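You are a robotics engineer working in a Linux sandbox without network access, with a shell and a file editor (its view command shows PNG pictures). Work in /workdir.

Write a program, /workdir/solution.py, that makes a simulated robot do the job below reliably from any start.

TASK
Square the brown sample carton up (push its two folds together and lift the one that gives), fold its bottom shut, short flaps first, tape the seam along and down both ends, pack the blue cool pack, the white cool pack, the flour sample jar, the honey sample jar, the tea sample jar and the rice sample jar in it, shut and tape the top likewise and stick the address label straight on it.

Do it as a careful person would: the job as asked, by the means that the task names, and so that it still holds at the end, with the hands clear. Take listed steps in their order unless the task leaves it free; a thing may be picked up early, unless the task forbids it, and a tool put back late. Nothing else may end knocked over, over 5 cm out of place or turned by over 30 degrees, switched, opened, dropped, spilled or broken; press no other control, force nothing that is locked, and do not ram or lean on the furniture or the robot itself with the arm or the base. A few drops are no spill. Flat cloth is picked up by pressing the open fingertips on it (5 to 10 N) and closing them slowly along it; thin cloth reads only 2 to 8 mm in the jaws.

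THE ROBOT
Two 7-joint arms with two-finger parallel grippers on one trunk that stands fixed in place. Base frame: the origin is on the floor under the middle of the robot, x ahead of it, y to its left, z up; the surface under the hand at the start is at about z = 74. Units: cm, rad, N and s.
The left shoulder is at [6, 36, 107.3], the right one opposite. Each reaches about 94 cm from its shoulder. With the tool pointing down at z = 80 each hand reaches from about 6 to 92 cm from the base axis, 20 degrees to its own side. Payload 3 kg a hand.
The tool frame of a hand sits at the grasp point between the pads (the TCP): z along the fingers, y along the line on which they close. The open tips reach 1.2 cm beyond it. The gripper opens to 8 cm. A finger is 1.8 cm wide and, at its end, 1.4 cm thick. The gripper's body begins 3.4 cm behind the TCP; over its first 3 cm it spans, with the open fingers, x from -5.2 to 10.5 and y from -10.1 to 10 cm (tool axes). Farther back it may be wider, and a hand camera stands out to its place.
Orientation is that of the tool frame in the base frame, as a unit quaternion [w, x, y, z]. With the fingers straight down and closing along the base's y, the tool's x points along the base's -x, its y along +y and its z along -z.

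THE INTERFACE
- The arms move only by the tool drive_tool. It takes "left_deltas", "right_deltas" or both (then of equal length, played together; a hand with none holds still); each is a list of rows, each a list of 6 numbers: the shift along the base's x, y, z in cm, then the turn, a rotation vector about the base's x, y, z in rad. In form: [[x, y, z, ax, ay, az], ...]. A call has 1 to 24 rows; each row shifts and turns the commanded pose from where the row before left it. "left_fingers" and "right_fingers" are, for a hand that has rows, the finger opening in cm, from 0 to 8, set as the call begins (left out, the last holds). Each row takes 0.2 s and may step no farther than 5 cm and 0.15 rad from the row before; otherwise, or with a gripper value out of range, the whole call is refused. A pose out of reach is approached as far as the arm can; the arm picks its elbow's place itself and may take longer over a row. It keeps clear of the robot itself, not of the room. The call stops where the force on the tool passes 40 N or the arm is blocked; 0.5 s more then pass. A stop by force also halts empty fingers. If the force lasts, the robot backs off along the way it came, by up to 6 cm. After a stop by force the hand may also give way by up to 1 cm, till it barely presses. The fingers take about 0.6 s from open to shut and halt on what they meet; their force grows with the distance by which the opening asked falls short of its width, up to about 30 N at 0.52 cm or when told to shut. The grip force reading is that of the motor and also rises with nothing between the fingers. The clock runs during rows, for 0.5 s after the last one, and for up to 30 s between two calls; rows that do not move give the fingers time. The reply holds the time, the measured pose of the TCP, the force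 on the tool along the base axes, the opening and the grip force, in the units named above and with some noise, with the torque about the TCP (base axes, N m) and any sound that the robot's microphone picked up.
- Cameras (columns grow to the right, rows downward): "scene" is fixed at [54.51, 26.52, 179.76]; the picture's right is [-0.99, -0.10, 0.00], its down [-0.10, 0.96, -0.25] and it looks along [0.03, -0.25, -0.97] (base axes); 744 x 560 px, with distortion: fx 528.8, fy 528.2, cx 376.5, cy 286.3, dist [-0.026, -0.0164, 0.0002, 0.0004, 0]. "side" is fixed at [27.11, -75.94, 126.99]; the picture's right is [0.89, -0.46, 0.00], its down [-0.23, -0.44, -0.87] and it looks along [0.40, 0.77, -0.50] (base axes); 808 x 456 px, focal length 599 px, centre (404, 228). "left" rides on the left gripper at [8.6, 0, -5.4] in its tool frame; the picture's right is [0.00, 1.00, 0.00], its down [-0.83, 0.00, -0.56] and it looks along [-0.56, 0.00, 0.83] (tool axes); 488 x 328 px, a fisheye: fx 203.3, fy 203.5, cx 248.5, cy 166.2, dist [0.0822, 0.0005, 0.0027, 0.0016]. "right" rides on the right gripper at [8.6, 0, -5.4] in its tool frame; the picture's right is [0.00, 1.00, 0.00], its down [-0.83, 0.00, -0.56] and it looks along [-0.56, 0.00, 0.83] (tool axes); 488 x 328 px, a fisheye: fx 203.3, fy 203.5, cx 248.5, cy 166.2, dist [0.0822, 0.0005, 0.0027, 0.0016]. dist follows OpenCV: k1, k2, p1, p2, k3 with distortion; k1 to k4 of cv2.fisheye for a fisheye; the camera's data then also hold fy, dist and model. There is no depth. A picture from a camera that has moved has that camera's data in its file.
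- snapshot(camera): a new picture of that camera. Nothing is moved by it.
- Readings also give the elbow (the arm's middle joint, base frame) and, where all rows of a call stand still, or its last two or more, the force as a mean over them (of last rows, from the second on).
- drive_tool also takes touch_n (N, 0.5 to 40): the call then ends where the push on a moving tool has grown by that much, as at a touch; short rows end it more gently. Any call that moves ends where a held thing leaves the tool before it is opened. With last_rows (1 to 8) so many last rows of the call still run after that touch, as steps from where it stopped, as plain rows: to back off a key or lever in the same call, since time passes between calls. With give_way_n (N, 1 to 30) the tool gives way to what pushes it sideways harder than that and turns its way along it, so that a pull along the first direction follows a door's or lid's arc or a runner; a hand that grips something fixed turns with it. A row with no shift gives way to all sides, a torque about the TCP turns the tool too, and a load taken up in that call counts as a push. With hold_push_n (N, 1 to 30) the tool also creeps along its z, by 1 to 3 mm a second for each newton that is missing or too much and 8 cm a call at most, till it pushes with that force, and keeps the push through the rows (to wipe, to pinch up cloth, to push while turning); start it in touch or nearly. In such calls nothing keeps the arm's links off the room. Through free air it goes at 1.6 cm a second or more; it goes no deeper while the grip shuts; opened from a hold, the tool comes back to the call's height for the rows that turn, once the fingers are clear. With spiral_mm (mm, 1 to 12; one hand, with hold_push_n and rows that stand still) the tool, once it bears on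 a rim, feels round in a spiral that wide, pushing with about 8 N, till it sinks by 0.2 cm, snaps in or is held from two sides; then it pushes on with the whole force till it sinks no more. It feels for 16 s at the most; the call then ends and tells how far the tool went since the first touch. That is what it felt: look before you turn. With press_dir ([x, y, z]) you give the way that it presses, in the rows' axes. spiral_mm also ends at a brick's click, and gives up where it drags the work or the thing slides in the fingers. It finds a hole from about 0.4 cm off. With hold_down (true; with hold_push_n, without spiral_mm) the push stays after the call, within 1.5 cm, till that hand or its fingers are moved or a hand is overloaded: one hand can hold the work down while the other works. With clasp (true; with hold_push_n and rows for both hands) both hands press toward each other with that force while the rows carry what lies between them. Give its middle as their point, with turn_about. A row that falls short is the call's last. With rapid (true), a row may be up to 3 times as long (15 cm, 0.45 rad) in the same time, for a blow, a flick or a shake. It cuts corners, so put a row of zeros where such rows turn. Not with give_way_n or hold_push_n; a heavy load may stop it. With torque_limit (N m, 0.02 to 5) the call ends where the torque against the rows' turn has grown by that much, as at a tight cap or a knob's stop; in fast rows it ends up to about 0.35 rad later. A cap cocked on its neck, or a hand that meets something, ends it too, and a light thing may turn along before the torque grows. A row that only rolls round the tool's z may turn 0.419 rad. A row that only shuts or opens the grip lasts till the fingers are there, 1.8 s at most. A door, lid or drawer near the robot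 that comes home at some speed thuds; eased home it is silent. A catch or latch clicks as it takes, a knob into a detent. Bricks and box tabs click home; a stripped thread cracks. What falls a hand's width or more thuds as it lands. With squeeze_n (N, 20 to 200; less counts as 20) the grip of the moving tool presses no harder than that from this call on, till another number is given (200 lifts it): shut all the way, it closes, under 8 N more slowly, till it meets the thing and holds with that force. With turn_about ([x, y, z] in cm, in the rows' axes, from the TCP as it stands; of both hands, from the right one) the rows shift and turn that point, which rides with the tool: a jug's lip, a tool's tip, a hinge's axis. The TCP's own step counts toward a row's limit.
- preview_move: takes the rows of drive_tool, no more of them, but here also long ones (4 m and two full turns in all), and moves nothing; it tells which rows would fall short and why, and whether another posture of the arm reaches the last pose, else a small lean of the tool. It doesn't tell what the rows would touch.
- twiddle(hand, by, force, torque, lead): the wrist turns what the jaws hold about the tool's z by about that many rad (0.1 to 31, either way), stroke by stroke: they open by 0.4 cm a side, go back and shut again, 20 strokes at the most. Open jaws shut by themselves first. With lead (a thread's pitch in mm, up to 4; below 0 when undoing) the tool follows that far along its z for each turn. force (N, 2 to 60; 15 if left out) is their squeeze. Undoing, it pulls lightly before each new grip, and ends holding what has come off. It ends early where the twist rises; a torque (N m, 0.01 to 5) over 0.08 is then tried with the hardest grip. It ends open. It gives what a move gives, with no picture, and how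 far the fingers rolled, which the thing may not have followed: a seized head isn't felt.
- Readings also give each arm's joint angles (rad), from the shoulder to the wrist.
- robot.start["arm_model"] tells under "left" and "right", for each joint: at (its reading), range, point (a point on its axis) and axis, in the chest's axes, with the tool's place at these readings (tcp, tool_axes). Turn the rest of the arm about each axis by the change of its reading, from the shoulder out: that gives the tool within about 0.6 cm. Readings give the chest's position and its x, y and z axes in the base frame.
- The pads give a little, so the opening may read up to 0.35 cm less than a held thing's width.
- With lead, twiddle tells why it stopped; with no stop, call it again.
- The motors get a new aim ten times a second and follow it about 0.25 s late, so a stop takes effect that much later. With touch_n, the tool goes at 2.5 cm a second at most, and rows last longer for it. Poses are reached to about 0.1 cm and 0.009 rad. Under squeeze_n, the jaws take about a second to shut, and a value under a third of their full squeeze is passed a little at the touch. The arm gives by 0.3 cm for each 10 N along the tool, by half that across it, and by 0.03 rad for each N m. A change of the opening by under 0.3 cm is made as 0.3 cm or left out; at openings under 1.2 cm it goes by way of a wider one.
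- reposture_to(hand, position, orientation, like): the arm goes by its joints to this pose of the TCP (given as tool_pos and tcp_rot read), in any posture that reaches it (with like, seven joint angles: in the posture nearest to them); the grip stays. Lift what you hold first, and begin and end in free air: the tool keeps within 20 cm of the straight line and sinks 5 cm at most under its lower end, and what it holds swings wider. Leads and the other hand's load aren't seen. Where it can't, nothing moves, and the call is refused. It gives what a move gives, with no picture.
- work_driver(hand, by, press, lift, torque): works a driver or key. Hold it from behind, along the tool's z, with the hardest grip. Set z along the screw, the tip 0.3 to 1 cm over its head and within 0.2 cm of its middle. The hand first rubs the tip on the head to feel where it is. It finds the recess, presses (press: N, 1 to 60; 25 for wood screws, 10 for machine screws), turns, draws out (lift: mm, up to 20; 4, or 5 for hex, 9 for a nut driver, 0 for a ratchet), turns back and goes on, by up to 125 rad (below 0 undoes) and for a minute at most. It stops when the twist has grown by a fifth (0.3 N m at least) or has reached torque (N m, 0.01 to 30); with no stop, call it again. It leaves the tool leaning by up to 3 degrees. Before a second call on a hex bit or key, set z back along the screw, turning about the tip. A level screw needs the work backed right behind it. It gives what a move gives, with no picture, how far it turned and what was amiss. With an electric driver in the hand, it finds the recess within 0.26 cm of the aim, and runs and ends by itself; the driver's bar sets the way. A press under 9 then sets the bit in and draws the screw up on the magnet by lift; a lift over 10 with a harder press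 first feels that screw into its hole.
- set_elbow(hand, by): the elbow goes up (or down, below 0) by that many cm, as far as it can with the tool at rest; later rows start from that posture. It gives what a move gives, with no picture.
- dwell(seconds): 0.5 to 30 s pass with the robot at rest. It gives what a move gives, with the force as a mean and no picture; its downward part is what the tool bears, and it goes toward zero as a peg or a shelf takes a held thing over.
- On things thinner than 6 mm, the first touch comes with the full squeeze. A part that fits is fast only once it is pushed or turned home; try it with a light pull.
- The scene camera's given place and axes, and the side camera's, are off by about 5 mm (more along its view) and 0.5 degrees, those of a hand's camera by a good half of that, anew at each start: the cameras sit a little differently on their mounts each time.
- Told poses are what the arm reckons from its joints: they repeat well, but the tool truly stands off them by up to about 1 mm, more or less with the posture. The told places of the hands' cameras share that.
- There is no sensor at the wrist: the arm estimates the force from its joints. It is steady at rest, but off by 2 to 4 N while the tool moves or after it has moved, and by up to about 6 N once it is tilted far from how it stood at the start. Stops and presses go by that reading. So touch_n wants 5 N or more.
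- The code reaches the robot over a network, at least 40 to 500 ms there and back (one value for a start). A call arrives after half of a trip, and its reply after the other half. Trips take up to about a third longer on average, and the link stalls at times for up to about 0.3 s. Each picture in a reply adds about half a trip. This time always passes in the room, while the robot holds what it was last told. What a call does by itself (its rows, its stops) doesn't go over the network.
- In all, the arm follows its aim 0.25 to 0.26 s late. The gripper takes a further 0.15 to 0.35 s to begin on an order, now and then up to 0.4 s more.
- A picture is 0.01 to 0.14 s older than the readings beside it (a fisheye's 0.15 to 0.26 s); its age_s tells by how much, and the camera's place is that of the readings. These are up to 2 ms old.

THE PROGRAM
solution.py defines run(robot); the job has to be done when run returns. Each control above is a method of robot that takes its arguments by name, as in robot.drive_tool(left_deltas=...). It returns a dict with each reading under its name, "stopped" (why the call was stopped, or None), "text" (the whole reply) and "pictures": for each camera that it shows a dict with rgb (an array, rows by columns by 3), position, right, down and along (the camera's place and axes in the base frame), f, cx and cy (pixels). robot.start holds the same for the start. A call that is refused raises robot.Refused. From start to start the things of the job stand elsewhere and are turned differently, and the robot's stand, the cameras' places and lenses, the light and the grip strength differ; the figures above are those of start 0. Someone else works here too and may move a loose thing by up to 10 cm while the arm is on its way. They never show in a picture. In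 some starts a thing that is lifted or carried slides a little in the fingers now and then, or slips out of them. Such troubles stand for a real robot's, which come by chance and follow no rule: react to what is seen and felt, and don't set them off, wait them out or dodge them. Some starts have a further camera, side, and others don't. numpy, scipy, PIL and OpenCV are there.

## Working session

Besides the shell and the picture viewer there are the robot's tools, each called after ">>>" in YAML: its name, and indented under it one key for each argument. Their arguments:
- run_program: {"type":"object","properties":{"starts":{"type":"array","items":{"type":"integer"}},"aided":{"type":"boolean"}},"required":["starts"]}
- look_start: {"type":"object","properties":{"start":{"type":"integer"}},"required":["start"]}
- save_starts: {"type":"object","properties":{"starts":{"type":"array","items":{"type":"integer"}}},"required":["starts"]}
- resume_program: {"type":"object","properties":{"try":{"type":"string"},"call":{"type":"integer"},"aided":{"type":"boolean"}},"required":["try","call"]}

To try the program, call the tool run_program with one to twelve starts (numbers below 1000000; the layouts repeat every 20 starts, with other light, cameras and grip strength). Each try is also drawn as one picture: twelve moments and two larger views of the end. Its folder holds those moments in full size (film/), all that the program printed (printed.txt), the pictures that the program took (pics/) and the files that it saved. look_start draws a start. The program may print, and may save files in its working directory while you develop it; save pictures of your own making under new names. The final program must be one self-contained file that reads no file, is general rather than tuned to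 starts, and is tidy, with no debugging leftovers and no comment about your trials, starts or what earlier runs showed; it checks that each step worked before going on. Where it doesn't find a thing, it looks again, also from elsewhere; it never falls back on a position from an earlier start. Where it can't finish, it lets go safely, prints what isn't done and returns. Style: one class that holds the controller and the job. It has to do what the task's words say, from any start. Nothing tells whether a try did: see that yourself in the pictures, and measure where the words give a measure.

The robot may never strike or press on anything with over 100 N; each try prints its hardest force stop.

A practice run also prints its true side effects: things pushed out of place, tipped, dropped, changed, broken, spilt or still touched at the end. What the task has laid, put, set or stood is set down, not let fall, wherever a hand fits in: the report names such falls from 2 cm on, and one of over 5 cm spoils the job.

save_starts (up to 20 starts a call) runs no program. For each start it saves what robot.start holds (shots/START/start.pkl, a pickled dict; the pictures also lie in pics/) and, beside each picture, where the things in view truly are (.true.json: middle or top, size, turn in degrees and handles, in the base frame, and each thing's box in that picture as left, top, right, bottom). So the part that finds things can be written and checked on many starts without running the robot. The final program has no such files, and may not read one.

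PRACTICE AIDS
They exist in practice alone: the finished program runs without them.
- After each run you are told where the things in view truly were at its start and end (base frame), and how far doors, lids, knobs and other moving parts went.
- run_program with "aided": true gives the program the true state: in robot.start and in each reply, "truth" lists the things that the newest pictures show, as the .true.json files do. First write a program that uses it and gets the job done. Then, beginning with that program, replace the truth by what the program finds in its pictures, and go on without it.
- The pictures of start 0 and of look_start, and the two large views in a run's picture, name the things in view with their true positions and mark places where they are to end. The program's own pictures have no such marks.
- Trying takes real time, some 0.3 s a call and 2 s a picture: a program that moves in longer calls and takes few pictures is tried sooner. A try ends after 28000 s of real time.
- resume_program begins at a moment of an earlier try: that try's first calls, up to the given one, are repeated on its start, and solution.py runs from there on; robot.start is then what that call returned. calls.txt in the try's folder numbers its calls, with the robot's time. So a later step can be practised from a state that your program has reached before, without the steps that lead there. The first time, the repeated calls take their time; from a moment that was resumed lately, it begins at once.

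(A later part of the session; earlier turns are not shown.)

>>> run_program:
  starts: [112,113,114,115,116,117,118,119,104,106]
  aided: true

```text
start 112: the program ran to its end; ended at 1184 s after 584 calls; force stops 0; side effects: none; picture: runs/061_start112/film.png
truly, at the start (base frame, cm): brown sample carton middle [59.0, -8.5, 74.2], turned -90.0 degrees; blue cool pack middle [51.0, 21.5, 75.2], turned 58.0 degrees; brown sample carton inside top [54.5, -8.5, 82.8], turned -90.0 degrees; white cool pack middle [67.6, 32.5, 75.2], turned 92.0 degrees; flour sample jar middle [50.7, 12.0, 76.0], turned -178.0 degrees; honey sample jar middle [56.4, 34.5, 76.0], turned 139.0 degrees; tea sample jar middle [61.7, 8.4, 76.0], turned 8.0 degrees; rice sample jar middle [62.0, 24.7, 76.0], turned -114.0 degrees; address label middle [72.0, 16.5, 81.5], turned -90.0 degrees; brown sample carton left bottom flap middle [50.0, -5.0, 74.9], turned to 0.0 degrees (shut 90.0, open 0.0); brown sample carton front bottom flap middle [49.6, -8.5, 74.2], turned to 0.0 degrees (shut 90.0, open 0.0); brown sample carton left wall middle [59.0, -5.0, 74.9], turned to 2.0 degrees (shut 90.0, open 0.0); brown sample carton back bottom flap middle [49.6, -25.5, 75.2], turned to 0.0 degrees (shut 90.0, open 0.0); brown sample carton back wall middle [59.0, -25.5, 75.2], turned to 178.0 degrees (shut 90.0, open 0.0); brown sample carton left top flap middle [68.0, -5.0, 74.9], turned to 0.0 degrees (shut 90.0, open 0.0); brown sample carton front top flap middle [68.4, -8.5, 74.2], turned to 0.0 degrees (shut 90.0, open 0.0)
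truly, at the end (base frame, cm): brown sample carton middle [54.3, -11.9, 79.2], turned 20.0 degrees; address label middle [55.9, -16.5, 84.5], turned -70.0 degrees; brown sample carton left top flap middle [49.9, -22.8, 83.9], turned to 89.9 degrees (shut 90.0, open 0.0); red tape gun middle [60.3, -51.8, 76.9], turned 8.0 degrees; brown sample carton back top flap middle [58.8, -24.1, 84.3], turned to 89.9 degrees (shut 90.0, open 0.0); brown sample carton back wall middle [60.3, -28.2, 79.2], turned to 89.9 degrees (shut 90.0, open 0.0); brown sample carton left wall middle [45.8, -24.3, 79.2], turned to 90.1 degrees (shut 90.0, open 0.0); brown sample carton front top flap middle [55.8, -15.9, 84.3], turned to 90.1 degrees (shut 90.0, open 0.0); brown sample carton right top flap middle [64.6, -17.3, 83.9], turned to 89.9 degrees (shut 90.0, open 0.0); label feeder middle [74.6, 16.5, 77.7], turned -90.0 degrees; brown sample carton back bottom flap middle [58.8, -24.1, 74.2], turned to 90.0 degrees (shut 90.0, open 0.0)
truly, parts that move: brown sample carton left bottom flap turns from 90 (shut) to 0 (open) degrees: 0 at the start, 0 to 146.9 on the way, 89.7 at the end; brown sample carton front bottom flap turns from 90 (shut) to 0 (open) degrees: 0 at the start, 0 to 90.3 on the way, 90 at the end; brown sample carton left wall turns from 90 (shut) to 0 (open) degrees: 2 at the start, 2 to 134.5 on the way, 90.1 at the end; brown sample carton back bottom flap turns from 90 (shut) to 0 (open) degrees: 0 at the start, -0.1 to 90.3 on the way, 90 at the end; brown sample carton back wall turns from 90 (shut) to 0 (open) degrees: 178 at the start, 45.5 to 178 on the way, 89.9 at the end; brown sample carton left top flap turns from 90 (shut) to 0 (open) degrees: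 0 at the start, -1.5 to 116.8 on the way, 89.9 at the end; brown sample carton front top flap turns from 90 (shut) to 0 (open) degrees: 0 at the start, -0.8 to 90.3 on the way, 90.1 at the end; brown sample carton right bottom flap turns from 90 (shut) to 0 (open) degrees: -0 at the start, -0 to 143.7 on the way, 89.7 at the end

start 113: the program ran to its end; ended at 1083 s after 571 calls; force stops 0; side effects: none; picture: runs/061_start113/film.png
truly, at the start (base frame, cm): brown sample carton middle [52.1, -3.8, 74.2], turned -106.0 degrees; blue cool pack middle [36.4, 37.3, 75.2], turned -161.0 degrees; brown sample carton inside top [47.8, -2.6, 82.8], turned -106.0 degrees; white cool pack middle [48.2, 31.8, 75.2], turned 47.0 degrees; flour sample jar middle [45.3, 15.9, 76.0], turned 37.0 degrees; honey sample jar middle [35.3, 14.3, 76.0], turned 147.0 degrees; tea sample jar middle [54.0, 20.5, 76.0], turned 178.0 degrees; rice sample jar middle [35.6, 24.7, 76.0], turned 118.0 degrees; address label middle [63.4, 23.7, 81.5], turned -68.0 degrees; brown sample carton left wall middle [53.1, -0.4, 74.9], turned to 2.0 degrees (shut 90.0, open 0.0); brown sample carton front bottom flap middle [43.1, -1.2, 74.2], turned to 0.0 degrees (shut 90.0, open 0.0); brown sample carton left bottom flap middle [44.4, 2.0, 74.9], turned to 0.0 degrees (shut 90.0, open 0.0); label feeder middle [65.8, 24.6, 77.7], turned -68.0 degrees; brown sample carton back wall middle [47.4, -20.2, 75.2], turned to 178.0 degrees (shut 90.0, open 0.0); brown sample carton back bottom flap middle [38.4, -17.6, 75.2], turned to 0.0 degrees (shut 90.0, open 0.0); brown sample carton left top flap middle [61.7, -2.9, 74.9], turned to 0.0 degrees (shut 90.0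, open 0.0)
truly, at the end (base frame, cm): brown sample carton middle [53.9, -12.1, 79.2], turned 21.0 degrees; address label middle [55.7, -15.7, 84.5], turned -70.0 degrees; red tape gun middle [49.6, -48.1, 76.9], turned 0.0 degrees; brown sample carton left top flap middle [49.7, -22.9, 83.9], turned to 89.9 degrees (shut 90.0, open 0.0); brown sample carton back top flap middle [58.8, -24.2, 84.3], turned to 89.9 degrees (shut 90.0, open 0.0); label feeder middle [65.8, 24.6, 77.7], turned -68.0 degrees; brown sample carton back wall middle [60.3, -28.2, 79.2], turned to 90.9 degrees (shut 90.0, open 0.0); brown sample carton left wall middle [45.7, -24.5, 79.2], turned to 89.1 degrees (shut 90.0, open 0.0); brown sample carton front top flap middle [55.4, -16.1, 84.3], turned to 90.1 degrees (shut 90.0, open 0.0); brown sample carton right top flap middle [64.5, -17.4, 83.9], turned to 89.9 degrees (shut 90.0, open 0.0)
truly, parts that move: brown sample carton left wall turns from 90 (shut) to 0 (open) degrees: 2 at the start, 2 to 135 on the way, 89.1 at the end; brown sample carton front bottom flap turns from 90 (shut) to 0 (open) degrees: 0 at the start, 0 to 90.3 on the way, 90 at the end; brown sample carton left bottom flap turns from 90 (shut) to 0 (open) degrees: 0 at the start, 0 to 145.7 on the way, 89.7 at the end; brown sample carton back wall turns from 90 (shut) to 0 (open) degrees: 178 at the start, 45 to 178 on the way, 90.9 at the end; brown sample carton back bottom flap turns from 90 (shut) to 0 (open) degrees: 0 at the start, 0 to 90.3 on the way, 90 at the end; brown sample carton left top flap turns from 90 (shut) to 0 (open) degrees: 0 at the start, -1.5 to 116.6 on the way, 89.9 at the end; brown sample carton front top flap turns from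 90 (shut) to 0 (open) degrees: 0 at the start, -0.1 to 90.3 on the way, 90.1 at the end; brown sample carton right top flap turns from 90 (shut) to 0 (open) degrees: -0 at the start, -0.9 to 113.9 on the way, 89.9 at the end

start 114: the program ran to its end; ended at 1123 s after 608 calls; force stops 0; side effects: none; picture: runs/061_start114/film.png
truly, at the start (base frame, cm): brown sample carton middle [57.4, -4.8, 74.2], turned -75.0 degrees; blue cool pack middle [37.0, 25.8, 75.2], turned 110.0 degrees; brown sample carton inside top [53.1, -5.9, 82.8], turned -75.0 degrees; white cool pack middle [58.1, 35.1, 75.2], turned 52.0 degrees; flour sample jar middle [35.1, 7.3, 76.0], turned -38.0 degrees; honey sample jar middle [51.8, 24.7, 76.0], turned 35.0 degrees; tea sample jar middle [45.0, 16.7, 76.0], turned -22.0 degrees; rice sample jar middle [42.4, 39.9, 76.0], turned -35.0 degrees; address label middle [67.6, 21.3, 81.5], turned -121.0 degrees; brown sample carton left bottom flap middle [47.8, -3.7, 74.9], turned to 0.0 degrees (shut 90.0, open 0.0); brown sample carton front bottom flap middle [48.3, -7.2, 74.2], turned to 0.0 degrees (shut 90.0, open 0.0); brown sample carton left wall middle [56.5, -1.4, 74.9], turned to 2.0 degrees (shut 90.0, open 0.0); brown sample carton back bottom flap middle [52.7, -23.6, 75.2], turned to 0.0 degrees (shut 90.0, open 0.0); brown sample carton left top flap middle [65.2, 0.9, 74.9], turned to 0.0 degrees (shut 90.0, open 0.0); brown sample carton front top flap middle [66.5, -2.4, 74.2], turned to 0.0 degrees (shut 90.0, open 0.0); brown sample carton back wall middle [61.8, -21.2, 75.2], turned to 178.0 degrees (shut 90.0, open 0.0)
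truly, at the end (base frame, cm): brown sample carton middle [54.1, -11.8, 79.2], turned 21.0 degrees; address label middle [67.6, 21.3, 81.5], turned -121.0 degrees; red tape gun middle [54.6, -46.3, 76.9], turned -1.0 degrees; brown sample carton left top flap middle [49.9, -22.6, 83.9], turned to 89.9 degrees (shut 90.0, open 0.0); brown sample carton back top flap middle [59.0, -24.0, 84.3], turned to 90.1 degrees (shut 90.0, open 0.0); brown sample carton back wall middle [60.5, -28.0, 79.2], turned to 90.8 degrees (shut 90.0, open 0.0); brown sample carton left wall middle [45.9, -24.2, 79.2], turned to 89.2 degrees (shut 90.0, open 0.0); label feeder middle [69.8, 19.9, 77.7], turned -121.0 degrees; brown sample carton front top flap middle [55.7, -15.9, 84.3], turned to 90.2 degrees (shut 90.0, open 0.0); brown sample carton right top flap middle [64.7, -17.2, 83.9], turned to 89.9 degrees (shut 90.0, open 0.0)
truly, parts that move: brown sample carton left bottom flap turns from 90 (shut) to 0 (open) degrees: 0 at the start, 0 to 145.2 on the way, 89.7 at the end; brown sample carton front bottom flap turns from 90 (shut) to 0 (open) degrees: 0 at the start, 0 to 90.3 on the way, 90 at the end; brown sample carton left wall turns from 90 (shut) to 0 (open) degrees: 2 at the start, 2 to 134.7 on the way, 89.2 at the end; brown sample carton back bottom flap turns from 90 (shut) to 0 (open) degrees: 0 at the start, -0.1 to 90.3 on the way, 90 at the end; brown sample carton left top flap turns from 90 (shut) to 0 (open) degrees: 0 at the start, -1.5 to 116.7 on the way, 89.9 at the end; brown sample carton front top flap turns from 90 (shut) to 0 (open) degrees: 0 at the start, -0.9 to 90.3 on the way, 90.2 at the end; brown sample carton back wall turns from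 90 (shut) to 0 (open) degrees: 178 at the start, 45.3 to 178 on the way, 90.8 at the end; brown sample carton right bottom flap turns from 90 (shut) to 0 (open) degrees: -0 at the start, -0 to 146.6 on the way, 89.7 at the end

start 115: the program ran to its end; ended at 1579 s after 794 calls; force stops 0; side effects: none; picture: runs/061_start115/film.png
truly, at the start (base frame, cm): brown sample carton middle [59.0, -7.8, 74.2], turned -66.0 degrees; blue cool pack middle [56.3, 13.4, 75.2], turned 92.0 degrees; brown sample carton inside top [54.9, -9.6, 82.8], turned -66.0 degrees; white cool pack middle [76.9, 39.1, 75.2], turned 73.0 degrees; flour sample jar middle [61.5, 34.0, 76.0], turned -92.0 degrees; honey sample jar middle [52.6, 30.7, 76.0], turned -69.0 degrees; tea sample jar middle [53.1, 42.2, 76.0], turned 6.0 degrees; rice sample jar middle [61.4, 26.5, 76.0], turned -107.0 degrees; address label middle [73.7, 20.3, 81.5], turned -68.0 degrees; brown sample carton back wall middle [66.0, -23.2, 75.2], turned to 178.0 degrees (shut 90.0, open 0.0); brown sample carton left wall middle [57.6, -4.6, 74.9], turned to 2.0 degrees (shut 90.0, open 0.0); brown sample carton back top flap middle [74.6, -19.3, 75.2], turned to 0.0 degrees (shut 90.0, open 0.0); brown sample carton front top flap middle [67.5, -3.9, 74.2], turned to 0.0 degrees (shut 90.0, open 0.0); brown sample carton left top flap middle [65.7, -0.9, 74.9], turned to 0.0 degrees (shut 90.0, open 0.0); brown sample carton back bottom flap middle [57.5, -27.1, 75.2], turned to 0.0 degrees (shut 90.0, open 0.0); brown sample carton right wall middle [67.5, -26.5, 74.5], turned to 2.0 degrees (shut 90.0, open 0.0)
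truly, at the end (base frame, cm): brown sample carton middle [55.2, -12.1, 79.2], turned 21.0 degrees; address label middle [73.7, 20.3, 81.5], turned -68.0 degrees; brown sample carton back top flap middle [60.1, -24.2, 84.3], turned to 90.1 degrees (shut 90.0, open 0.0); brown sample carton back wall middle [61.6, -28.3, 79.2], turned to 91.2 degrees (shut 90.0, open 0.0); brown sample carton left top flap middle [51.0, -22.9, 83.9], turned to 89.9 degrees (shut 90.0, open 0.0); red tape gun middle [78.8, -64.0, 76.7], turned 3.0 degrees; brown sample carton right top flap middle [65.8, -17.5, 83.9], turned to 89.9 degrees (shut 90.0, open 0.0); label feeder middle [76.1, 21.3, 77.7], turned -68.0 degrees; brown sample carton front top flap middle [56.7, -16.2, 84.3], turned to 90.2 degrees (shut 90.0, open 0.0); brown sample carton left wall middle [47.0, -24.5, 79.2], turned to 88.8 degrees (shut 90.0, open 0.0)
truly, parts that move: brown sample carton back wall turns from 90 (shut) to 0 (open) degrees: 178 at the start, 46 to 178 on the way, 91.2 at the end; brown sample carton left wall turns from 90 (shut) to 0 (open) degrees: 2 at the start, 2 to 134 on the way, 88.8 at the end; brown sample carton back top flap turns from 90 (shut) to 0 (open) degrees: 0 at the start, -7 to 90.3 on the way, 90.1 at the end; brown sample carton front top flap turns from 90 (shut) to 0 (open) degrees: 0 at the start, -0.5 to 90.3 on the way, 90.2 at the end; brown sample carton left top flap turns from 90 (shut) to 0 (open) degrees: 0 at the start, -1.5 to 116 on the way, 89.9 at the end; brown sample carton back bottom flap turns from 90 (shut) to 0 (open) degrees: 0 at the start, -0.3 to 90.3 on the way, 90 at the end; brown sample carton right wall turns from 90 (shut) to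 0 (open) degrees: 2 at the start, 2 to 134 on the way, 88.8 at the end; brown sample carton right bottom flap turns from 90 (shut) to 0 (open) degrees: -0 at the start, -0 to 145.5 on the way, 89.8 at the end

start 116: the program ran to its end; ended at 1252 s after 684 calls; force stops 0; side effects: out label is still touched; picture: runs/061_start116/film.png
truly, at the start (base frame, cm): brown sample carton middle [50.7, -3.0, 74.2], turned -90.0 degrees; blue cool pack middle [44.0, 32.0, 75.2], turned -87.0 degrees; brown sample carton inside top [46.2, -3.0, 82.8], turned -90.0 degrees; white cool pack middle [68.6, 33.2, 75.2], turned 117.0 degrees; flour sample jar middle [38.9, 22.6, 76.0], turned -129.0 degrees; honey sample jar middle [50.1, 41.0, 76.0], turned -67.0 degrees; tea sample jar middle [53.5, 30.8, 76.0], turned 73.0 degrees; rice sample jar middle [58.3, 21.3, 76.0], turned 30.0 degrees; address label middle [67.0, 21.5, 81.5], turned -90.0 degrees; brown sample carton left top flap middle [59.7, 0.5, 74.9], turned to 0.0 degrees (shut 90.0, open 0.0); brown sample carton front top flap middle [60.1, -3.0, 74.2], turned to 0.0 degrees (shut 90.0, open 0.0); brown sample carton left wall middle [50.7, 0.5, 74.9], turned to 2.0 degrees (shut 90.0, open 0.0); brown sample carton left bottom flap middle [41.7, 0.5, 74.9], turned to 0.0 degrees (shut 90.0, open 0.0); label feeder middle [69.6, 21.5, 77.7], turned -90.0 degrees; brown sample carton back top flap middle [60.1, -20.0, 75.2], turned to 0.0 degrees (shut 90.0, open 0.0); brown sample carton front bottom flap middle [41.3, -3.0, 74.2], turned to 0.0 degrees (shut 90.0, open 0.0)
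truly, at the end (base frame, cm): brown sample carton middle [54.0, -12.2, 79.2], turned 20.0 degrees; address label middle [47.1, 24.0, 103.6], turned 89.0 degrees; red tape gun middle [55.6, -47.5, 76.9], turned 8.0 degrees; brown sample carton left top flap middle [49.8, -22.9, 83.9], turned to 89.9 degrees (shut 90.0, open 0.0); brown sample carton back top flap middle [58.9, -24.3, 84.3], turned to 90.0 degrees (shut 90.0, open 0.0); brown sample carton back wall middle [60.4, -28.4, 79.2], turned to 91.4 degrees (shut 90.0, open 0.0); brown sample carton left wall middle [45.8, -24.5, 79.2], turned to 88.6 degrees (shut 90.0, open 0.0); label feeder middle [69.6, 21.5, 77.7], turned -90.0 degrees; brown sample carton front top flap middle [55.5, -16.3, 84.3], turned to 90.1 degrees (shut 90.0, open 0.0); brown sample carton right top flap middle [64.6, -17.7, 83.9], turned to 89.9 degrees (shut 90.0, open 0.0)
truly, parts that move: brown sample carton left top flap turns from 90 (shut) to 0 (open) degrees: 0 at the start, -1.5 to 116.5 on the way, 89.9 at the end; brown sample carton front top flap turns from 90 (shut) to 0 (open) degrees: 0 at the start, -0.9 to 90.3 on the way, 90.1 at the end; brown sample carton left wall turns from 90 (shut) to 0 (open) degrees: 2 at the start, 2 to 128.1 on the way, 88.6 at the end; brown sample carton left bottom flap turns from 90 (shut) to 0 (open) degrees: 0 at the start, 0 to 145.6 on the way, 89.7 at the end; brown sample carton back top flap turns from 90 (shut) to 0 (open) degrees: 0 at the start, -6.8 to 90.3 on the way, 90 at the end; brown sample carton front bottom flap turns from 90 (shut) to 0 (open) degrees: 0 at the start, 0 to 90.3 on the way, 90 at the end; brown sample carton right wall turns from 90 (shut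) to 0 (open) degrees: 2 at the start, 2 to 132 on the way, 88.6 at the end; brown sample carton right bottom flap turns from 90 (shut) to 0 (open) degrees: -0 at the start, -0 to 146.4 on the way, 89.7 at the end

start 117: the program ran to its end; ended at 844 s after 450 calls; force stops 0; side effects: none; picture: runs/061_start117/film.png
truly, at the start (base frame, cm): brown sample carton middle [57.7, -13.2, 74.2], turned -87.0 degrees; blue cool pack middle [49.9, 30.4, 75.2], turned -24.0 degrees; brown sample carton inside top [53.2, -13.5, 82.8], turned -87.0 degrees; white cool pack middle [65.6, 26.9, 75.2], turned 33.0 degrees; flour sample jar middle [51.7, 7.8, 76.0], turned 167.0 degrees; honey sample jar middle [56.2, 19.1, 76.0], turned -14.0 degrees; tea sample jar middle [65.9, 14.2, 76.0], turned 39.0 degrees; rice sample jar middle [60.0, 41.8, 76.0], turned 97.0 degrees; address label middle [76.7, 14.9, 81.5], turned -88.0 degrees; brown sample carton left bottom flap middle [48.5, -10.2, 74.9], turned to 0.0 degrees (shut 90.0, open 0.0); brown sample carton front bottom flap middle [48.3, -13.8, 74.2], turned to 0.0 degrees (shut 90.0, open 0.0); brown sample carton left wall middle [57.5, -9.7, 74.9], turned to 2.0 degrees (shut 90.0, open 0.0); brown sample carton left top flap middle [66.5, -9.1, 74.9], turned to 0.0 degrees (shut 90.0, open 0.0); brown sample carton front top flap middle [67.1, -12.6, 74.2], turned to 0.0 degrees (shut 90.0, open 0.0); brown sample carton back bottom flap middle [49.4, -30.7, 75.2], turned to 0.0 degrees (shut 90.0, open 0.0); brown sample carton back wall middle [58.7, -30.1, 75.2], turned to 178.0 degrees (shut 90.0, open 0.0)
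truly, at the end (base frame, cm): brown sample carton middle [54.2, -12.0, 87.6], turned -160.0 degrees; blue cool pack middle [49.9, 30.4, 75.2], turned -24.0 degrees; brown sample carton inside top [57.2, -20.1, 92.1], turned -160.0 degrees; white cool pack middle [65.6, 26.9, 75.2], turned 33.0 degrees; flour sample jar middle [51.6, 9.0, 76.0], turned 166.0 degrees; honey sample jar middle [56.2, 19.1, 76.0], turned -14.0 degrees; tea sample jar middle [65.9, 14.2, 76.0], turned 39.0 degrees; rice sample jar middle [60.0, 41.8, 76.0], turned 97.0 degrees; address label middle [76.7, 14.9, 81.5], turned -88.0 degrees; brown sample carton back bottom flap middle [58.6, -24.3, 92.7], turned to 90.0 degrees (shut 90.0, open 0.0); brown sample carton back wall middle [60.1, -28.4, 87.6], turned to 90.6 degrees (shut 90.0, open 0.0); brown sample carton right bottom flap middle [49.7, -23.0, 92.3], turned to 89.9 degrees (shut 90.0, open 0.0); brown sample carton left bottom flap middle [64.5, -17.4, 92.3], turned to 89.9 degrees (shut 90.0, open 0.0); brown sample carton right wall middle [45.7, -24.4, 87.6], turned to 89.4 degrees (shut 90.0, open 0.0); brown sample carton front bottom flap middle [55.7, -16.1, 92.7], turned to 90.2 degrees (shut 90.0, open 0.0); brown sample carton back top flap middle [60.0, -28.3, 78.3], turned to 1.2 degrees (shut 90.0, open 0.0)
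truly, parts that move: brown sample carton left bottom flap turns from 90 (shut) to 0 (open) degrees: 0 at the start, 0 to 146.3 on the way, 89.9 at the end; brown sample carton front bottom flap turns from 90 (shut) to 0 (open) degrees: 0 at the start, 0 to 90.3 on the way, 90.2 at the end; brown sample carton left wall turns from 90 (shut) to 0 (open) degrees: 2 at the start, 2 to 135 on the way, 89.4 at the end; brown sample carton left top flap turns from 90 (shut) to 0 (open) degrees: 0 at the start, 0 to 0 on the way, -0 at the end; brown sample carton front top flap turns from 90 (shut) to 0 (open) degrees: 0 at the start, 0 to 1.2 on the way, 0.6 at the end; brown sample carton back bottom flap turns from 90 (shut) to 0 (open) degrees: 0 at the start, -0.1 to 90.3 on the way, 90 at the end; brown sample carton back wall turns from 90 (shut) to 0 (open) degrees: 178 at the start, 45 to 178 on the way, 90.6 at the end; brown sample carton right bottom flap turns from 90 (shut) to 0 (open) degrees: -0 at the start, -0 to 145.9 on the way, 89.9 at the end

start 118: the program ran to its end; ended at 1135 s after 590 calls; force stops 0; side effects: none; picture: runs/061_start118/film.png
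truly, at the start (base frame, cm): brown sample carton middle [54.0, 1.5, 74.2], turned -90.0 degrees; blue cool pack middle [55.8, 45.3, 75.2], turned 100.0 degrees; brown sample carton inside top [49.5, 1.5, 82.8], turned -90.0 degrees; white cool pack middle [66.5, 38.8, 75.2], turned -70.0 degrees; flour sample jar middle [40.4, 43.5, 76.0], turned 132.0 degrees; honey sample jar middle [41.1, 29.5, 76.0], turned -165.0 degrees; tea sample jar middle [51.6, 30.5, 76.0], turned 155.0 degrees; rice sample jar middle [40.8, 17.5, 76.0], turned -67.0 degrees; address label middle [67.0, 26.5, 81.5], turned -90.0 degrees; brown sample carton left top flap middle [63.0, 5.0, 74.9], turned to 0.0 degrees (shut 90.0, open 0.0); brown sample carton front top flap middle [63.4, 1.5, 74.2], turned to 0.0 degrees (shut 90.0, open 0.0); brown sample carton left wall middle [54.0, 5.0, 74.9], turned to 2.0 degrees (shut 90.0, open 0.0); brown sample carton back top flap middle [63.4, -15.5, 75.2], turned to 0.0 degrees (shut 90.0, open 0.0); brown sample carton left bottom flap middle [45.0, 5.0, 74.9], turned to 0.0 degrees (shut 90.0, open 0.0); brown sample carton front bottom flap middle [44.6, 1.5, 74.2], turned to 0.0 degrees (shut 90.0, open 0.0); brown sample carton back wall middle [54.0, -15.5, 75.2], turned to 178.0 degrees (shut 90.0, open 0.0)
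truly, at the end (base frame, cm): brown sample carton middle [54.1, -12.0, 79.2], turned 20.0 degrees; address label middle [55.6, -16.0, 84.5], turned -70.0 degrees; red tape gun middle [55.8, -42.5, 76.9], turned 8.0 degrees; brown sample carton left top flap middle [49.9, -22.7, 83.9], turned to 89.8 degrees (shut 90.0, open 0.0); brown sample carton back top flap middle [59.0, -24.1, 84.3], turned to 89.9 degrees (shut 90.0, open 0.0); brown sample carton back wall middle [60.5, -28.1, 79.2], turned to 91.3 degrees (shut 90.0, open 0.0); brown sample carton left wall middle [45.8, -24.3, 79.2], turned to 88.7 degrees (shut 90.0, open 0.0); label feeder middle [69.6, 26.5, 77.7], turned -90.0 degrees; brown sample carton front top flap middle [55.6, -16.0, 84.3], turned to 90.1 degrees (shut 90.0, open 0.0); brown sample carton right top flap middle [64.7, -17.4, 83.9], turned to 89.8 degrees (shut 90.0, open 0.0)
truly, parts that move: brown sample carton left top flap turns from 90 (shut) to 0 (open) degrees: 0 at the start, -1.5 to 118 on the way, 89.8 at the end; brown sample carton front top flap turns from 90 (shut) to 0 (open) degrees: 0 at the start, -0.7 to 90.3 on the way, 90.1 at the end; brown sample carton left wall turns from 90 (shut) to 0 (open) degrees: 2 at the start, 2 to 129.8 on the way, 88.7 at the end; brown sample carton back top flap turns from 90 (shut) to 0 (open) degrees: 0 at the start, -6.5 to 90.3 on the way, 89.9 at the end; brown sample carton left bottom flap turns from 90 (shut) to 0 (open) degrees: 0 at the start, 0 to 146.1 on the way, 89.7 at the end; brown sample carton front bottom flap turns from 90 (shut) to 0 (open) degrees: 0 at the start, 0 to 90.3 on the way, 90 at the end; brown sample carton back wall turns from 90 (shut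) to 0 (open) degrees: 178 at the start, 46.4 to 178 on the way, 91.3 at the end; brown sample carton right bottom flap turns from 90 (shut) to 0 (open) degrees: -0 at the start, -0 to 147 on the way, 89.7 at the end

start 119: the program ran to its end; ended at 726 s after 462 calls; force stops 0; side effects: none; picture: runs/061_start119/film.png
truly, at the start (base frame, cm): brown sample carton middle [49.0, -8.5, 74.2], turned -90.0 degrees; blue cool pack middle [52.8, 35.9, 75.2], turned -93.0 degrees; brown sample carton inside top [44.5, -8.5, 82.8], turned -90.0 degrees; white cool pack middle [49.7, 12.4, 75.2], turned 172.0 degrees; flour sample jar middle [67.0, 6.4, 76.0], turned 86.0 degrees; honey sample jar middle [36.9, 12.4, 76.0], turned 59.0 degrees; tea sample jar middle [59.8, 26.7, 76.0], turned 168.0 degrees; rice sample jar middle [40.3, 35.6, 76.0], turned -32.0 degrees; address label middle [62.0, 16.5, 81.5], turned -90.0 degrees; brown sample carton back top flap middle [58.4, -25.5, 75.2], turned to 0.0 degrees (shut 90.0, open 0.0); leaflet middle [87.9, -19.0, 87.3], turned -90.0 degrees; brown sample carton right top flap middle [58.0, -29.0, 74.5], turned to -0.0 degrees (shut 90.0, open 0.0); brown sample carton front top flap middle [58.4, -8.5, 74.2], turned to 0.0 degrees (shut 90.0, open 0.0); brown sample carton left top flap middle [58.0, -5.0, 74.9], turned to 0.0 degrees (shut 90.0, open 0.0); brown sample carton back wall middle [49.0, -25.5, 75.2], turned to 178.0 degrees (shut 90.0, open 0.0); label feeder middle [64.6, 16.5, 77.7], turned -90.0 degrees
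truly, at the end (base frame, cm): brown sample carton middle [54.3, -12.1, 87.6], turned -160.0 degrees; blue cool pack middle [52.8, 35.9, 75.2], turned -93.0 degrees; brown sample carton inside top [57.3, -20.2, 92.1], turned -160.0 degrees; white cool pack middle [49.7, 12.4, 75.2], turned 172.0 degrees; flour sample jar middle [67.0, 6.4, 76.0], turned 86.0 degrees; honey sample jar middle [36.9, 12.4, 76.0], turned 59.0 degrees; tea sample jar middle [59.8, 26.7, 76.0], turned 168.0 degrees; rice sample jar middle [40.3, 35.6, 76.0], turned -32.0 degrees; address label middle [62.0, 16.5, 81.5], turned -90.0 degrees; brown sample carton back bottom flap middle [58.6, -24.4, 92.7], turned to 90.1 degrees (shut 90.0, open 0.0); brown sample carton back wall middle [60.1, -28.4, 87.6], turned to 90.7 degrees (shut 90.0, open 0.0); brown sample carton right bottom flap middle [49.8, -23.0, 92.3], turned to 89.9 degrees (shut 90.0, open 0.0); brown sample carton left bottom flap middle [64.6, -17.5, 92.3], turned to 89.9 degrees (shut 90.0, open 0.0); label feeder middle [64.6, 16.5, 77.7], turned -90.0 degrees; brown sample carton right wall middle [45.8, -24.5, 87.6], turned to 89.3 degrees (shut 90.0, open 0.0); brown sample carton front bottom flap middle [55.8, -16.1, 92.7], turned to 90.2 degrees (shut 90.0, open 0.0)
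truly, parts that move: brown sample carton back top flap turns from 90 (shut) to 0 (open) degrees: 0 at the start, 0 to 1.5 on the way, 1.2 at the end; brown sample carton right top flap turns from 90 (shut) to 0 (open) degrees: -0 at the start, -0 to -0 on the way, -0 at the end; brown sample carton front top flap turns from 90 (shut) to 0 (open) degrees: 0 at the start, -0.4 to 1.2 on the way, 0.4 at the end; brown sample carton left top flap turns from 90 (shut) to 0 (open) degrees: 0 at the start, 0 to 0 on the way, 0 at the end; brown sample carton back wall turns from 90 (shut) to 0 (open) degrees: 178 at the start, 45 to 178 on the way, 90.7 at the end; brown sample carton right wall turns from 90 (shut) to 0 (open) degrees: 2 at the start, 2 to 135 on the way, 89.3 at the end; brown sample carton right bottom flap turns from 90 (shut) to 0 (open) degrees: -0 at the start, -0 to 148.5 on the way, 89.9 at the end; brown sample carton back bottom flap turns from 90 (shut) to 0 (open) degrees: 0 at the start, -0.1 to 90.3 on the way, 90.1 at the end

start 104: the program ran to its end; ended at 1190 s after 572 calls; force stops 0; side effects: none; picture: runs/061_start104/film.png
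truly, at the start (base frame, cm): brown sample carton middle [60.2, -4.5, 74.2], turned -111.0 degrees; blue cool pack middle [44.9, 25.4, 75.2], turned 62.0 degrees; brown sample carton inside top [56.0, -2.9, 82.8], turned -111.0 degrees; white cool pack middle [58.5, 39.0, 75.2], turned 32.0 degrees; flour sample jar middle [43.5, 8.2, 76.0], turned 131.0 degrees; honey sample jar middle [42.5, 41.1, 76.0], turned -32.0 degrees; tea sample jar middle [54.7, 15.8, 76.0], turned -158.0 degrees; rice sample jar middle [57.2, 25.0, 76.0], turned -59.0 degrees; address label middle [70.1, 21.8, 81.5], turned -89.0 degrees; brown sample carton left top flap middle [69.9, -4.5, 74.9], turned to 0.0 degrees (shut 90.0, open 0.0); leaflet middle [87.0, -9.5, 87.3], turned -108.0 degrees; brown sample carton left wall middle [61.5, -1.2, 74.9], turned to 2.0 degrees (shut 90.0, open 0.0); brown sample carton front top flap middle [68.9, -7.9, 74.2], turned to 0.0 degrees (shut 90.0, open 0.0); brown sample carton left bottom flap middle [53.1, 2.0, 74.9], turned to 0.0 degrees (shut 90.0, open 0.0); brown sample carton front bottom flap middle [51.5, -1.1, 74.2], turned to 0.0 degrees (shut 90.0, open 0.0); brown sample carton back top flap middle [62.8, -23.7, 75.2], turned to 0.0 degrees (shut 90.0, open 0.0)
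truly, at the end (base frame, cm): brown sample carton middle [53.0, -12.3, 79.2], turned 21.0 degrees; address label middle [54.3, -16.3, 84.5], turned -70.0 degrees; brown sample carton left top flap middle [48.8, -23.2, 83.9], turned to 89.8 degrees (shut 90.0, open 0.0); brown sample carton back top flap middle [57.8, -24.5, 84.3], turned to 89.9 degrees (shut 90.0, open 0.0); brown sample carton back wall middle [59.3, -28.5, 79.2], turned to 90.8 degrees (shut 90.0, open 0.0); brown sample carton left wall middle [44.8, -24.8, 79.2], turned to 89.2 degrees (shut 90.0, open 0.0); red tape gun middle [66.9, -48.7, 76.9], turned 21.0 degrees; brown sample carton front top flap middle [54.5, -16.4, 84.3], turned to 90.1 degrees (shut 90.0, open 0.0); label feeder middle [72.7, 21.9, 77.7], turned -89.0 degrees; brown sample carton right top flap middle [63.5, -17.7, 83.9], turned to 89.8 degrees (shut 90.0, open 0.0)
truly, parts that move: brown sample carton left top flap turns from 90 (shut) to 0 (open) degrees: 0 at the start, -1 to 116.2 on the way, 89.8 at the end; brown sample carton left wall turns from 90 (shut) to 0 (open) degrees: 2 at the start, 2 to 135 on the way, 89.2 at the end; brown sample carton front top flap turns from 90 (shut) to 0 (open) degrees: 0 at the start, -0.8 to 90.3 on the way, 90.1 at the end; brown sample carton left bottom flap turns from 90 (shut) to 0 (open) degrees: 0 at the start, 0 to 146 on the way, 89.7 at the end; brown sample carton front bottom flap turns from 90 (shut) to 0 (open) degrees: 0 at the start, 0 to 90.3 on the way, 90 at the end; brown sample carton back top flap turns from 90 (shut) to 0 (open) degrees: 0 at the start, -5.9 to 90.3 on the way, 89.9 at the end; brown sample carton right wall turns from 90 (shut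) to 0 (open) degrees: 2 at the start, 2 to 135 on the way, 89.2 at the end; brown sample carton right top flap turns from 90 (shut) to 0 (open) degrees: -0 at the start, -1.5 to 116 on the way, 89.8 at the end

start 106: the program ran to its end; ended at 1566 s after 773 calls; force stops 6, the hardest at 45 N; side effects: none; picture: runs/061_start106/film.png
truly, at the start (base frame, cm): brown sample carton middle [43.0, -12.3, 74.2], turned -84.0 degrees; blue cool pack middle [53.6, 31.8, 75.2], turned -148.0 degrees; brown sample carton inside top [38.6, -12.7, 82.8], turned -84.0 degrees; white cool pack middle [35.4, 30.0, 75.2], turned -103.0 degrees; flour sample jar middle [29.1, 2.9, 76.0], turned 32.0 degrees; honey sample jar middle [44.6, 6.3, 76.0], turned -131.0 degrees; tea sample jar middle [28.9, 12.4, 76.0], turned 73.0 degrees; rice sample jar middle [32.7, 22.1, 76.0], turned 178.0 degrees; address label middle [56.3, 14.7, 81.5], turned -92.0 degrees; leaflet middle [77.1, -18.9, 87.3], turned -98.0 degrees; brown sample carton back top flap middle [54.1, -28.2, 75.2], turned to 0.0 degrees (shut 90.0, open 0.0); label feeder middle [58.9, 14.6, 77.7], turned -92.0 degrees; brown sample carton right top flap middle [54.1, -31.7, 74.5], turned to -0.0 degrees (shut 90.0, open 0.0); brown sample carton front top flap middle [52.4, -11.3, 74.2], turned to 0.0 degrees (shut 90.0, open 0.0); brown sample carton left top flap middle [51.6, -7.8, 74.9], turned to 0.0 degrees (shut 90.0, open 0.0); brown sample carton back wall middle [44.8, -29.2, 75.2], turned to 178.0 degrees (shut 90.0, open 0.0)
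truly, at the end (base frame, cm): brown sample carton middle [46.4, -12.4, 79.2], turned 21.0 degrees; blue cool pack middle [59.5, -20.5, 75.9], turned -161.0 degrees; brown sample carton inside top [49.5, -20.5, 74.8], turned 21.0 degrees; white cool pack middle [41.9, -26.6, 75.9], turned -159.0 degrees; flour sample jar middle [57.1, -13.2, 76.8], turned -40.0 degrees; honey sample jar middle [52.7, -14.9, 76.8], turned 157.0 degrees; tea sample jar middle [46.9, -17.1, 76.4], turned 1.0 degrees; rice sample jar middle [50.3, -22.6, 76.4], turned 111.0 degrees; address label middle [56.3, 14.7, 81.5], turned -92.0 degrees; red tape gun middle [48.2, -53.2, 76.9], turned -4.0 degrees; brown sample carton back top flap middle [51.2, -24.6, 84.3], turned to 90.2 degrees (shut 90.0, open 0.0); brown sample carton left top flap middle [42.2, -23.3, 83.9], turned to 90.0 degrees (shut 90.0, open 0.0); label feeder middle [58.9, 14.6, 77.7], turned -92.0 degrees; brown sample carton back wall middle [52.7, -28.6, 79.2], turned to 90.4 degrees (shut 90.0, open 0.0); brown sample carton left wall middle [38.2, -24.9, 79.2], turned to 89.6 degrees (shut 90.0, open 0.0); brown sample carton front top flap middle [48.0, -16.5, 84.3], turned to 90.2 degrees (shut 90.0, open 0.0)
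truly, parts that move: brown sample carton back top flap turns from 90 (shut) to 0 (open) degrees: 0 at the start, -6.8 to 90.3 on the way, 90.2 at the end; brown sample carton right top flap turns from 90 (shut) to 0 (open) degrees: -0 at the start, -1.5 to 116.6 on the way, 90 at the end; brown sample carton front top flap turns from 90 (shut) to 0 (open) degrees: 0 at the start, -0.9 to 90.3 on the way, 90.2 at the end; brown sample carton left top flap turns from 90 (shut) to 0 (open) degrees: 0 at the start, -0.8 to 116.6 on the way, 90 at the end; brown sample carton back wall turns from 90 (shut) to 0 (open) degrees: 178 at the start, 45.7 to 178 on the way, 90.4 at the end; brown sample carton right wall turns from 90 (shut) to 0 (open) degrees: 2 at the start, 2 to 134.3 on the way, 89.6 at the end; brown sample carton right bottom flap turns from 90 (shut) to 0 (open) degrees: -0 at the start, -0 to 145 on the way, 89.7 at the end; brown sample carton back bottom flap turns from 90 (shut) to 0 (open) degrees: 0 at the start, 0 to 90.3 on the way, 90 at the end
```

```bash
cd /workdir/dev; for d in ../runs/061*; do echo "## $d $(grep -m1 -o 'w2.2g[0-9]*' $d/log.txt)"; grep -E "^==|Mishap|TROUBLE|Error|note (roll|strip|label|inside|rips)" $d/log.txt | sed -E 's/ at call.*//; s/   note //; s/heard: //g; s/; the comm.*//' | awk '/^==/{s=$2;next} /^roll/{printf "%s(%s %s%s %s) ", (p!="r"?"\n  " s " ":""), $2,$3,($0~/rip/?"R":"-") ($0~/snap/?"S":""),$NF; p="r"; next} /^rips/{printf "top%s ", $3; next} /^inside/{printf "%s%s ", (p!="i"?"\n  in ":""), $2; p="i"; next} {printf "\n  %s %s", s, $0; p=""}' | cut -c1-200; echo; done
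```

```text
## ../runs/061_start104 w2.2g24

  tape (-4.5 1.4R 3.1) (-2.7 0.0R 2.5) (-1 0.0R 3.6) (1.5 0.4R 4.9) top8 (-1 1.0R 4.1) (-2.8 0.0R 2.9) (-4.6 0.0R 1.2) 
  tape strip [2.24 2.15 2.01 1.84 1.75 1.68 1.86 1.63 1.55 1.61 1.69 1.6 ]
  in inf 50.5 45.3 23.4 22.9 23.2 22.4 
  tape2 (-4.5 1.4R 3.2) (-2.7 0.0R 3.3) (-1 0.0R 2.9) (1.5 0.6R 5.2) top9 (-1 1.0R 4.9) (-2.8 0.0R 5.1) (-4.6 0.0R 1.1) 
  tape2 strip [2.26 2.18 2.06 1.86 1.75 1.67 1.74 1.73 1.55 1.51 1.58 1.49]
  label label 0.63 [-0.2   4.04  0.38]
  rub label 0.64 [-0.21  4.05  0.58]

## ../runs/061_start106 w2.2g41

  tape (-4.5 1.0R 4.2) (-2.7 0.0R 4.3) (-1 0.0R 4.0) (1.5 0.8R 8.4) top8 (-1 1.8R 5.7) (-2.8 0.4- 8.0) (-4.6 0.0R 5.7) 
  tape strip [2.37 2.31 2.22 2.1  1.87 1.88 1.89 1.86 1.65 1.56 1.68 1.55]
  in inf 49.4 
  white Mishap: stopped in row 2 (left hand): the force on the tool passed its limit at 40 N (the readings are from after the stop)
  white Mishap: stopped in row 2 (left hand): the force on the tool passed its limit at 40 N (the readings are from after the stop)
  in 45.4 19.7 23.0 23.6 22.8 
  tape2 (-4.5 1.0R 5.4) (-2.7 0.0R 4.7) (-1 0.0R 4.5) (1.5 0.8R 7.7) top9 
  tape2 Mishap: stopped in row 8 (right hand): the force on the tool passed its limit at 42 N (the readings are from after the stop)
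  tape2 (-4.5 1.0R 4.7) (-2.7 0.0R 5.3) (-1 0.0R 6.1) (1.5 1.0R 8.4) top9 
  tape2 Mishap: stopped in row 8 (right hand): the force on the tool passed its limit at 42 N (the readings are from after the stop)
  tape2 (-4.5 1.0R 5.1) (-2.7 0.0R 5.4) (-1 0.0R 6.5) (1.5 1.0R 8.1) top9 
  tape2 Mishap: stopped in row 8 (right hand): the force on the tool passed its limit at 45 N (the readings are from after the stop)
  tape2 (-4.5 1.0R 4.8) (-2.7 0.0R 5.8) (-1 0.0R 5.8) (1.5 0.8R 3.5) top8 
  tape2 Mishap: stopped in row 7 (right hand): the force on the tool passed its limit at 45 N (the readings are from after the stop)
  tape2 TROUBLE stopped in row 7 (right hand): the force on the tool passed its limit at 45 N (the readings are from after the stop)

## ../runs/061_start112 w2.2g39

  tape (-4.5 1.4R 5.6) (-2.7 0.0R 5.6) (-1 0.0R 5.6) (1.5 0.4R 4.6) top8 (-1 0.8R 3.6) (-2.8 0.0R 4.0) (-4.6 0.0R 1.3) 
  tape strip [2.53 2.46 2.31 2.12 2.1  2.01 2.19 1.9  1.86 1.89 1.75 1.74]
  in inf 51.7 55.9 18.9 23.8 24.8 22.1 
  tape2 (-4.5 1.0R 3.5) (-2.7 0.0R 4.5) (-1 0.0R 5.0) (1.5 0.6R 7.2) top8 (-1 1.0R 3.6) (-2.8 0.2R 4.4) (-4.6 0.0R 1.9) 
  tape2 strip [2.57 2.52 2.38 2.2  1.93 1.86 2.02 1.98 1.83 1.83 1.8  1.73]
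  label label 0.83 [0.06 3.83 0.31]
  rub label 0.83 [0.05 3.8  0.17]

## ../runs/061_start113 w2.2g27

  tape (-4.5 1.2R 2.4) (-2.7 0.0R 1.9) (-1 0.0R 0.4) (1.5 0.8R 6.5) top9 (-1 1.0R 4.0) (-2.8 0.0R 1.0) (-4.6 0.0R -0.4) 
  tape strip [2.23 2.18 2.06 1.89 1.76 1.73 1.86 1.66 1.59 1.58 1.59 1.52]
  in inf 52.4 42.0 20.9 23.7 24.5 20.6 
  tape2 (-4.5 1.0R 3.7) (-2.7 0.6- 5.2) (-1 0.0R 4.1) (1.5 0.8R 6.6) top9 (-1 1.0R 4.6) (-2.8 0.0R 4.4) (-4.6 0.0R 1.7) 
  tape2 strip [2.26 2.21 2.11 1.9  1.76 1.74 1.73 1.76 1.62 1.53 1.63 1.57]
  label label 0.55 [ 0.35  4.42 -0.12]
  rub label 0.54 [ 0.41  4.4  -0.11]

## ../runs/061_start114 w2.2g41

  tape (-4.5 1.2R 4.4) (-2.7 0.0R 5.6) (-1 0.0R 5.4) (1.5 1.0- 8.3) top8 (-1 1.0R 4.1) (-2.8 0.0R 1.8) (-4.6 0.0R 2.1) 
  tape strip [2.45 2.36 2.29 2.1  1.96 1.9  2.05 1.87 1.8  1.75 1.72 1.63]
  in inf 50.6 46.1 21.1 24.7 26.2 21.4 
  tape2 (-4.5 0.8R 4.5) (-2.7 0.0R 4.4) (-1 0.0R 5.7) (1.5 1.0R 6.8) top8 (-1 1.2R 4.0) (-2.8 0.0R 3.4) (-4.6 0.0R 3.8) 
  tape2 strip [2.46 2.38 2.34 2.15 1.94 1.92 1.95 1.92 1.75 1.68 1.72 1.67]
  label Mishap: stopped (left hand): the arm was blocked (forearm on something outside)
  label Mishap: stopped (left hand): the arm was blocked (forearm on something outside)
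  label Mishap: stopped (left hand): the arm was blocked (forearm on something outside)
  label Mishap: stopped (left hand): the arm was blocked (forearm on something outside)
  label TROUBLE stopped (left hand): the arm was blocked (forearm on something outside)

## ../runs/061_start115 w2.2g44

  tape (-4.5 1.2R 4.6) (-2.7 0.0R 3.6) (-1 0.0R 5.3) (1.5 1.0R 6.5) top9 (-1 1.0R 4.1) (-2.8 0.0R 4.1) (-4.6 0.0R 3.6) 
  tape strip [2.27 2.16 2.02 1.82 1.84 1.87 2.   1.68 1.66 1.73 1.69 1.57]
  in inf 
  blue Mishap: the blue cool pack has slipped
  in 0.0 51.2 50.1 20.2 25.9 24.3 21.9 
  tape2 (-4.5 1.0R 4.8) (-2.7 0.6- 7.6) (-1 0.0R 6.9) (1.5 1.0R 6.5) top8 (-1 0.8R 3.5) (-2.8 0.0R 4.3) (-4.6 0.0R 1.3) 
  tape2 Mishap: the tape gun has slipped
  tape2 Mishap: the tape gun was not found
  tape2 Mishap: the tape gun was not found
  tape2 Mishap: the tape gun was not found
  tape2 TROUBLE the tape gun was not found
  tape2 Mishap: the tape gun was not found
  tape2 Mishap: the tape gun was not found
  tape2 Mishap: the tape gun was not found
  tape2 Mishap: the tape gun was not found

## ../runs/061_start116 w2.2g41

  tape (-4.5 1.2R 4.0) (-2.7 0.0R 6.0) (-1 0.0R 5.4) (1.5 0.8- 11.8) top8 (-1 0.8R 5.8) (-2.8 0.2R 3.9) (-4.6 0.0R 3.8) 
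  tape strip [2.23 2.17 2.08 1.97 1.87 1.83 1.97 1.82 1.75 1.8  1.63 1.53]
  in inf 50.9 45.1 18.3 21.9 23.9 19.6 
  tape2 (-4.5 1.0R 4.3) (-2.7 0.0R 4.6) (-1 0.0R 5.4) (1.5 0.6R 0.4) top8 (-1 1.0R 4.2) (-2.8 0.0R 3.8) (-4.6 0.0R 1.0) 
  tape2 strip [2.21 2.19 2.11 1.99 1.89 1.85 1.88 1.85 1.76 1.77 1.65 1.64]
  label label 0.0 [-3. -0.  0.]
  label Mishap: the label is not seen on the carton
  label Mishap: the label was not found
  label Mishap: the label was not found
  label Mishap: the label was not found
  label TROUBLE the label was not found

## ../runs/061_start117 w2.2g23

  tape (-4.5 1.2R 4.3) (-2.7 0.0R 4.2) (-1 0.0R 2.5) (1.5 0.8R 6.7) top9 (-1 1.2R 4.0) (-2.8 0.0R 3.7) (-4.6 0.0R 0.4) 
  tape Mishap: the tape gun has slipped
  tape Mishap: the tape gun was not found
  tape Mishap: the tape gun was not found
  tape Mishap: the tape gun was not found
  tape TROUBLE the tape gun was not found
  tape Mishap: the tape gun was not found
  tape Mishap: the tape gun was not found
  tape Mishap: the tape gun was not found
  tape Mishap: the tape gun was not found

## ../runs/061_start118 w2.2g31

  tape (-4.5 1.2R 4.1) (-2.7 0.0R 3.7) (-1 0.0R 2.6) (1.5 0.8R 4.5) top8 (-1 1.2R 4.8) (-2.8 0.0R 3.2) (-4.6 0.0R 2.3) 
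  tape strip [2.57 2.41 2.31 2.12 2.12 2.12 2.2  1.94 1.85 1.86 1.87 1.75]
  in inf 52.0 44.2 22.8 26.0 26.2 20.9 
  tape2 (-4.5 1.0R 4.7) (-2.7 0.0R 2.6) (-1 0.0R 3.4) (1.5 0.8R 6.1) top8 (-1 1.2R 0.9) (-2.8 0.0R 2.5) (-4.6 0.0R 1.5) 
  tape2 strip [2.56 2.5  2.35 2.17 2.04 1.98 2.07 2.12 1.84 1.82 1.92 1.87]
  label label 0.69 [ 0.27  4.15 -0.01]
  rub label 0.69 [0.26 4.13 0.05]

## ../runs/061_start119 w2.2g21

  tape (-4.5 1.4R 3.5) (-2.7 0.0R 3.1) (-1 0.2R 2.8) (1.5 0.6R 7.0) top9 (-1 1.2R 4.6) (-2.8 0.0R 3.1) (-4.6 0.6- 2.8) 
  tape Mishap: the tape gun has slipped
  tape Mishap: the tape gun was not found
  tape Mishap: the tape gun was not found
  tape Mishap: the tape gun was not found
  tape TROUBLE the tape gun was not found
  tape Mishap: the tape gun was not found
  tape Mishap: the tape gun was not found
  tape Mishap: the tape gun was not found
  tape Mishap: the tape gun was not found
```

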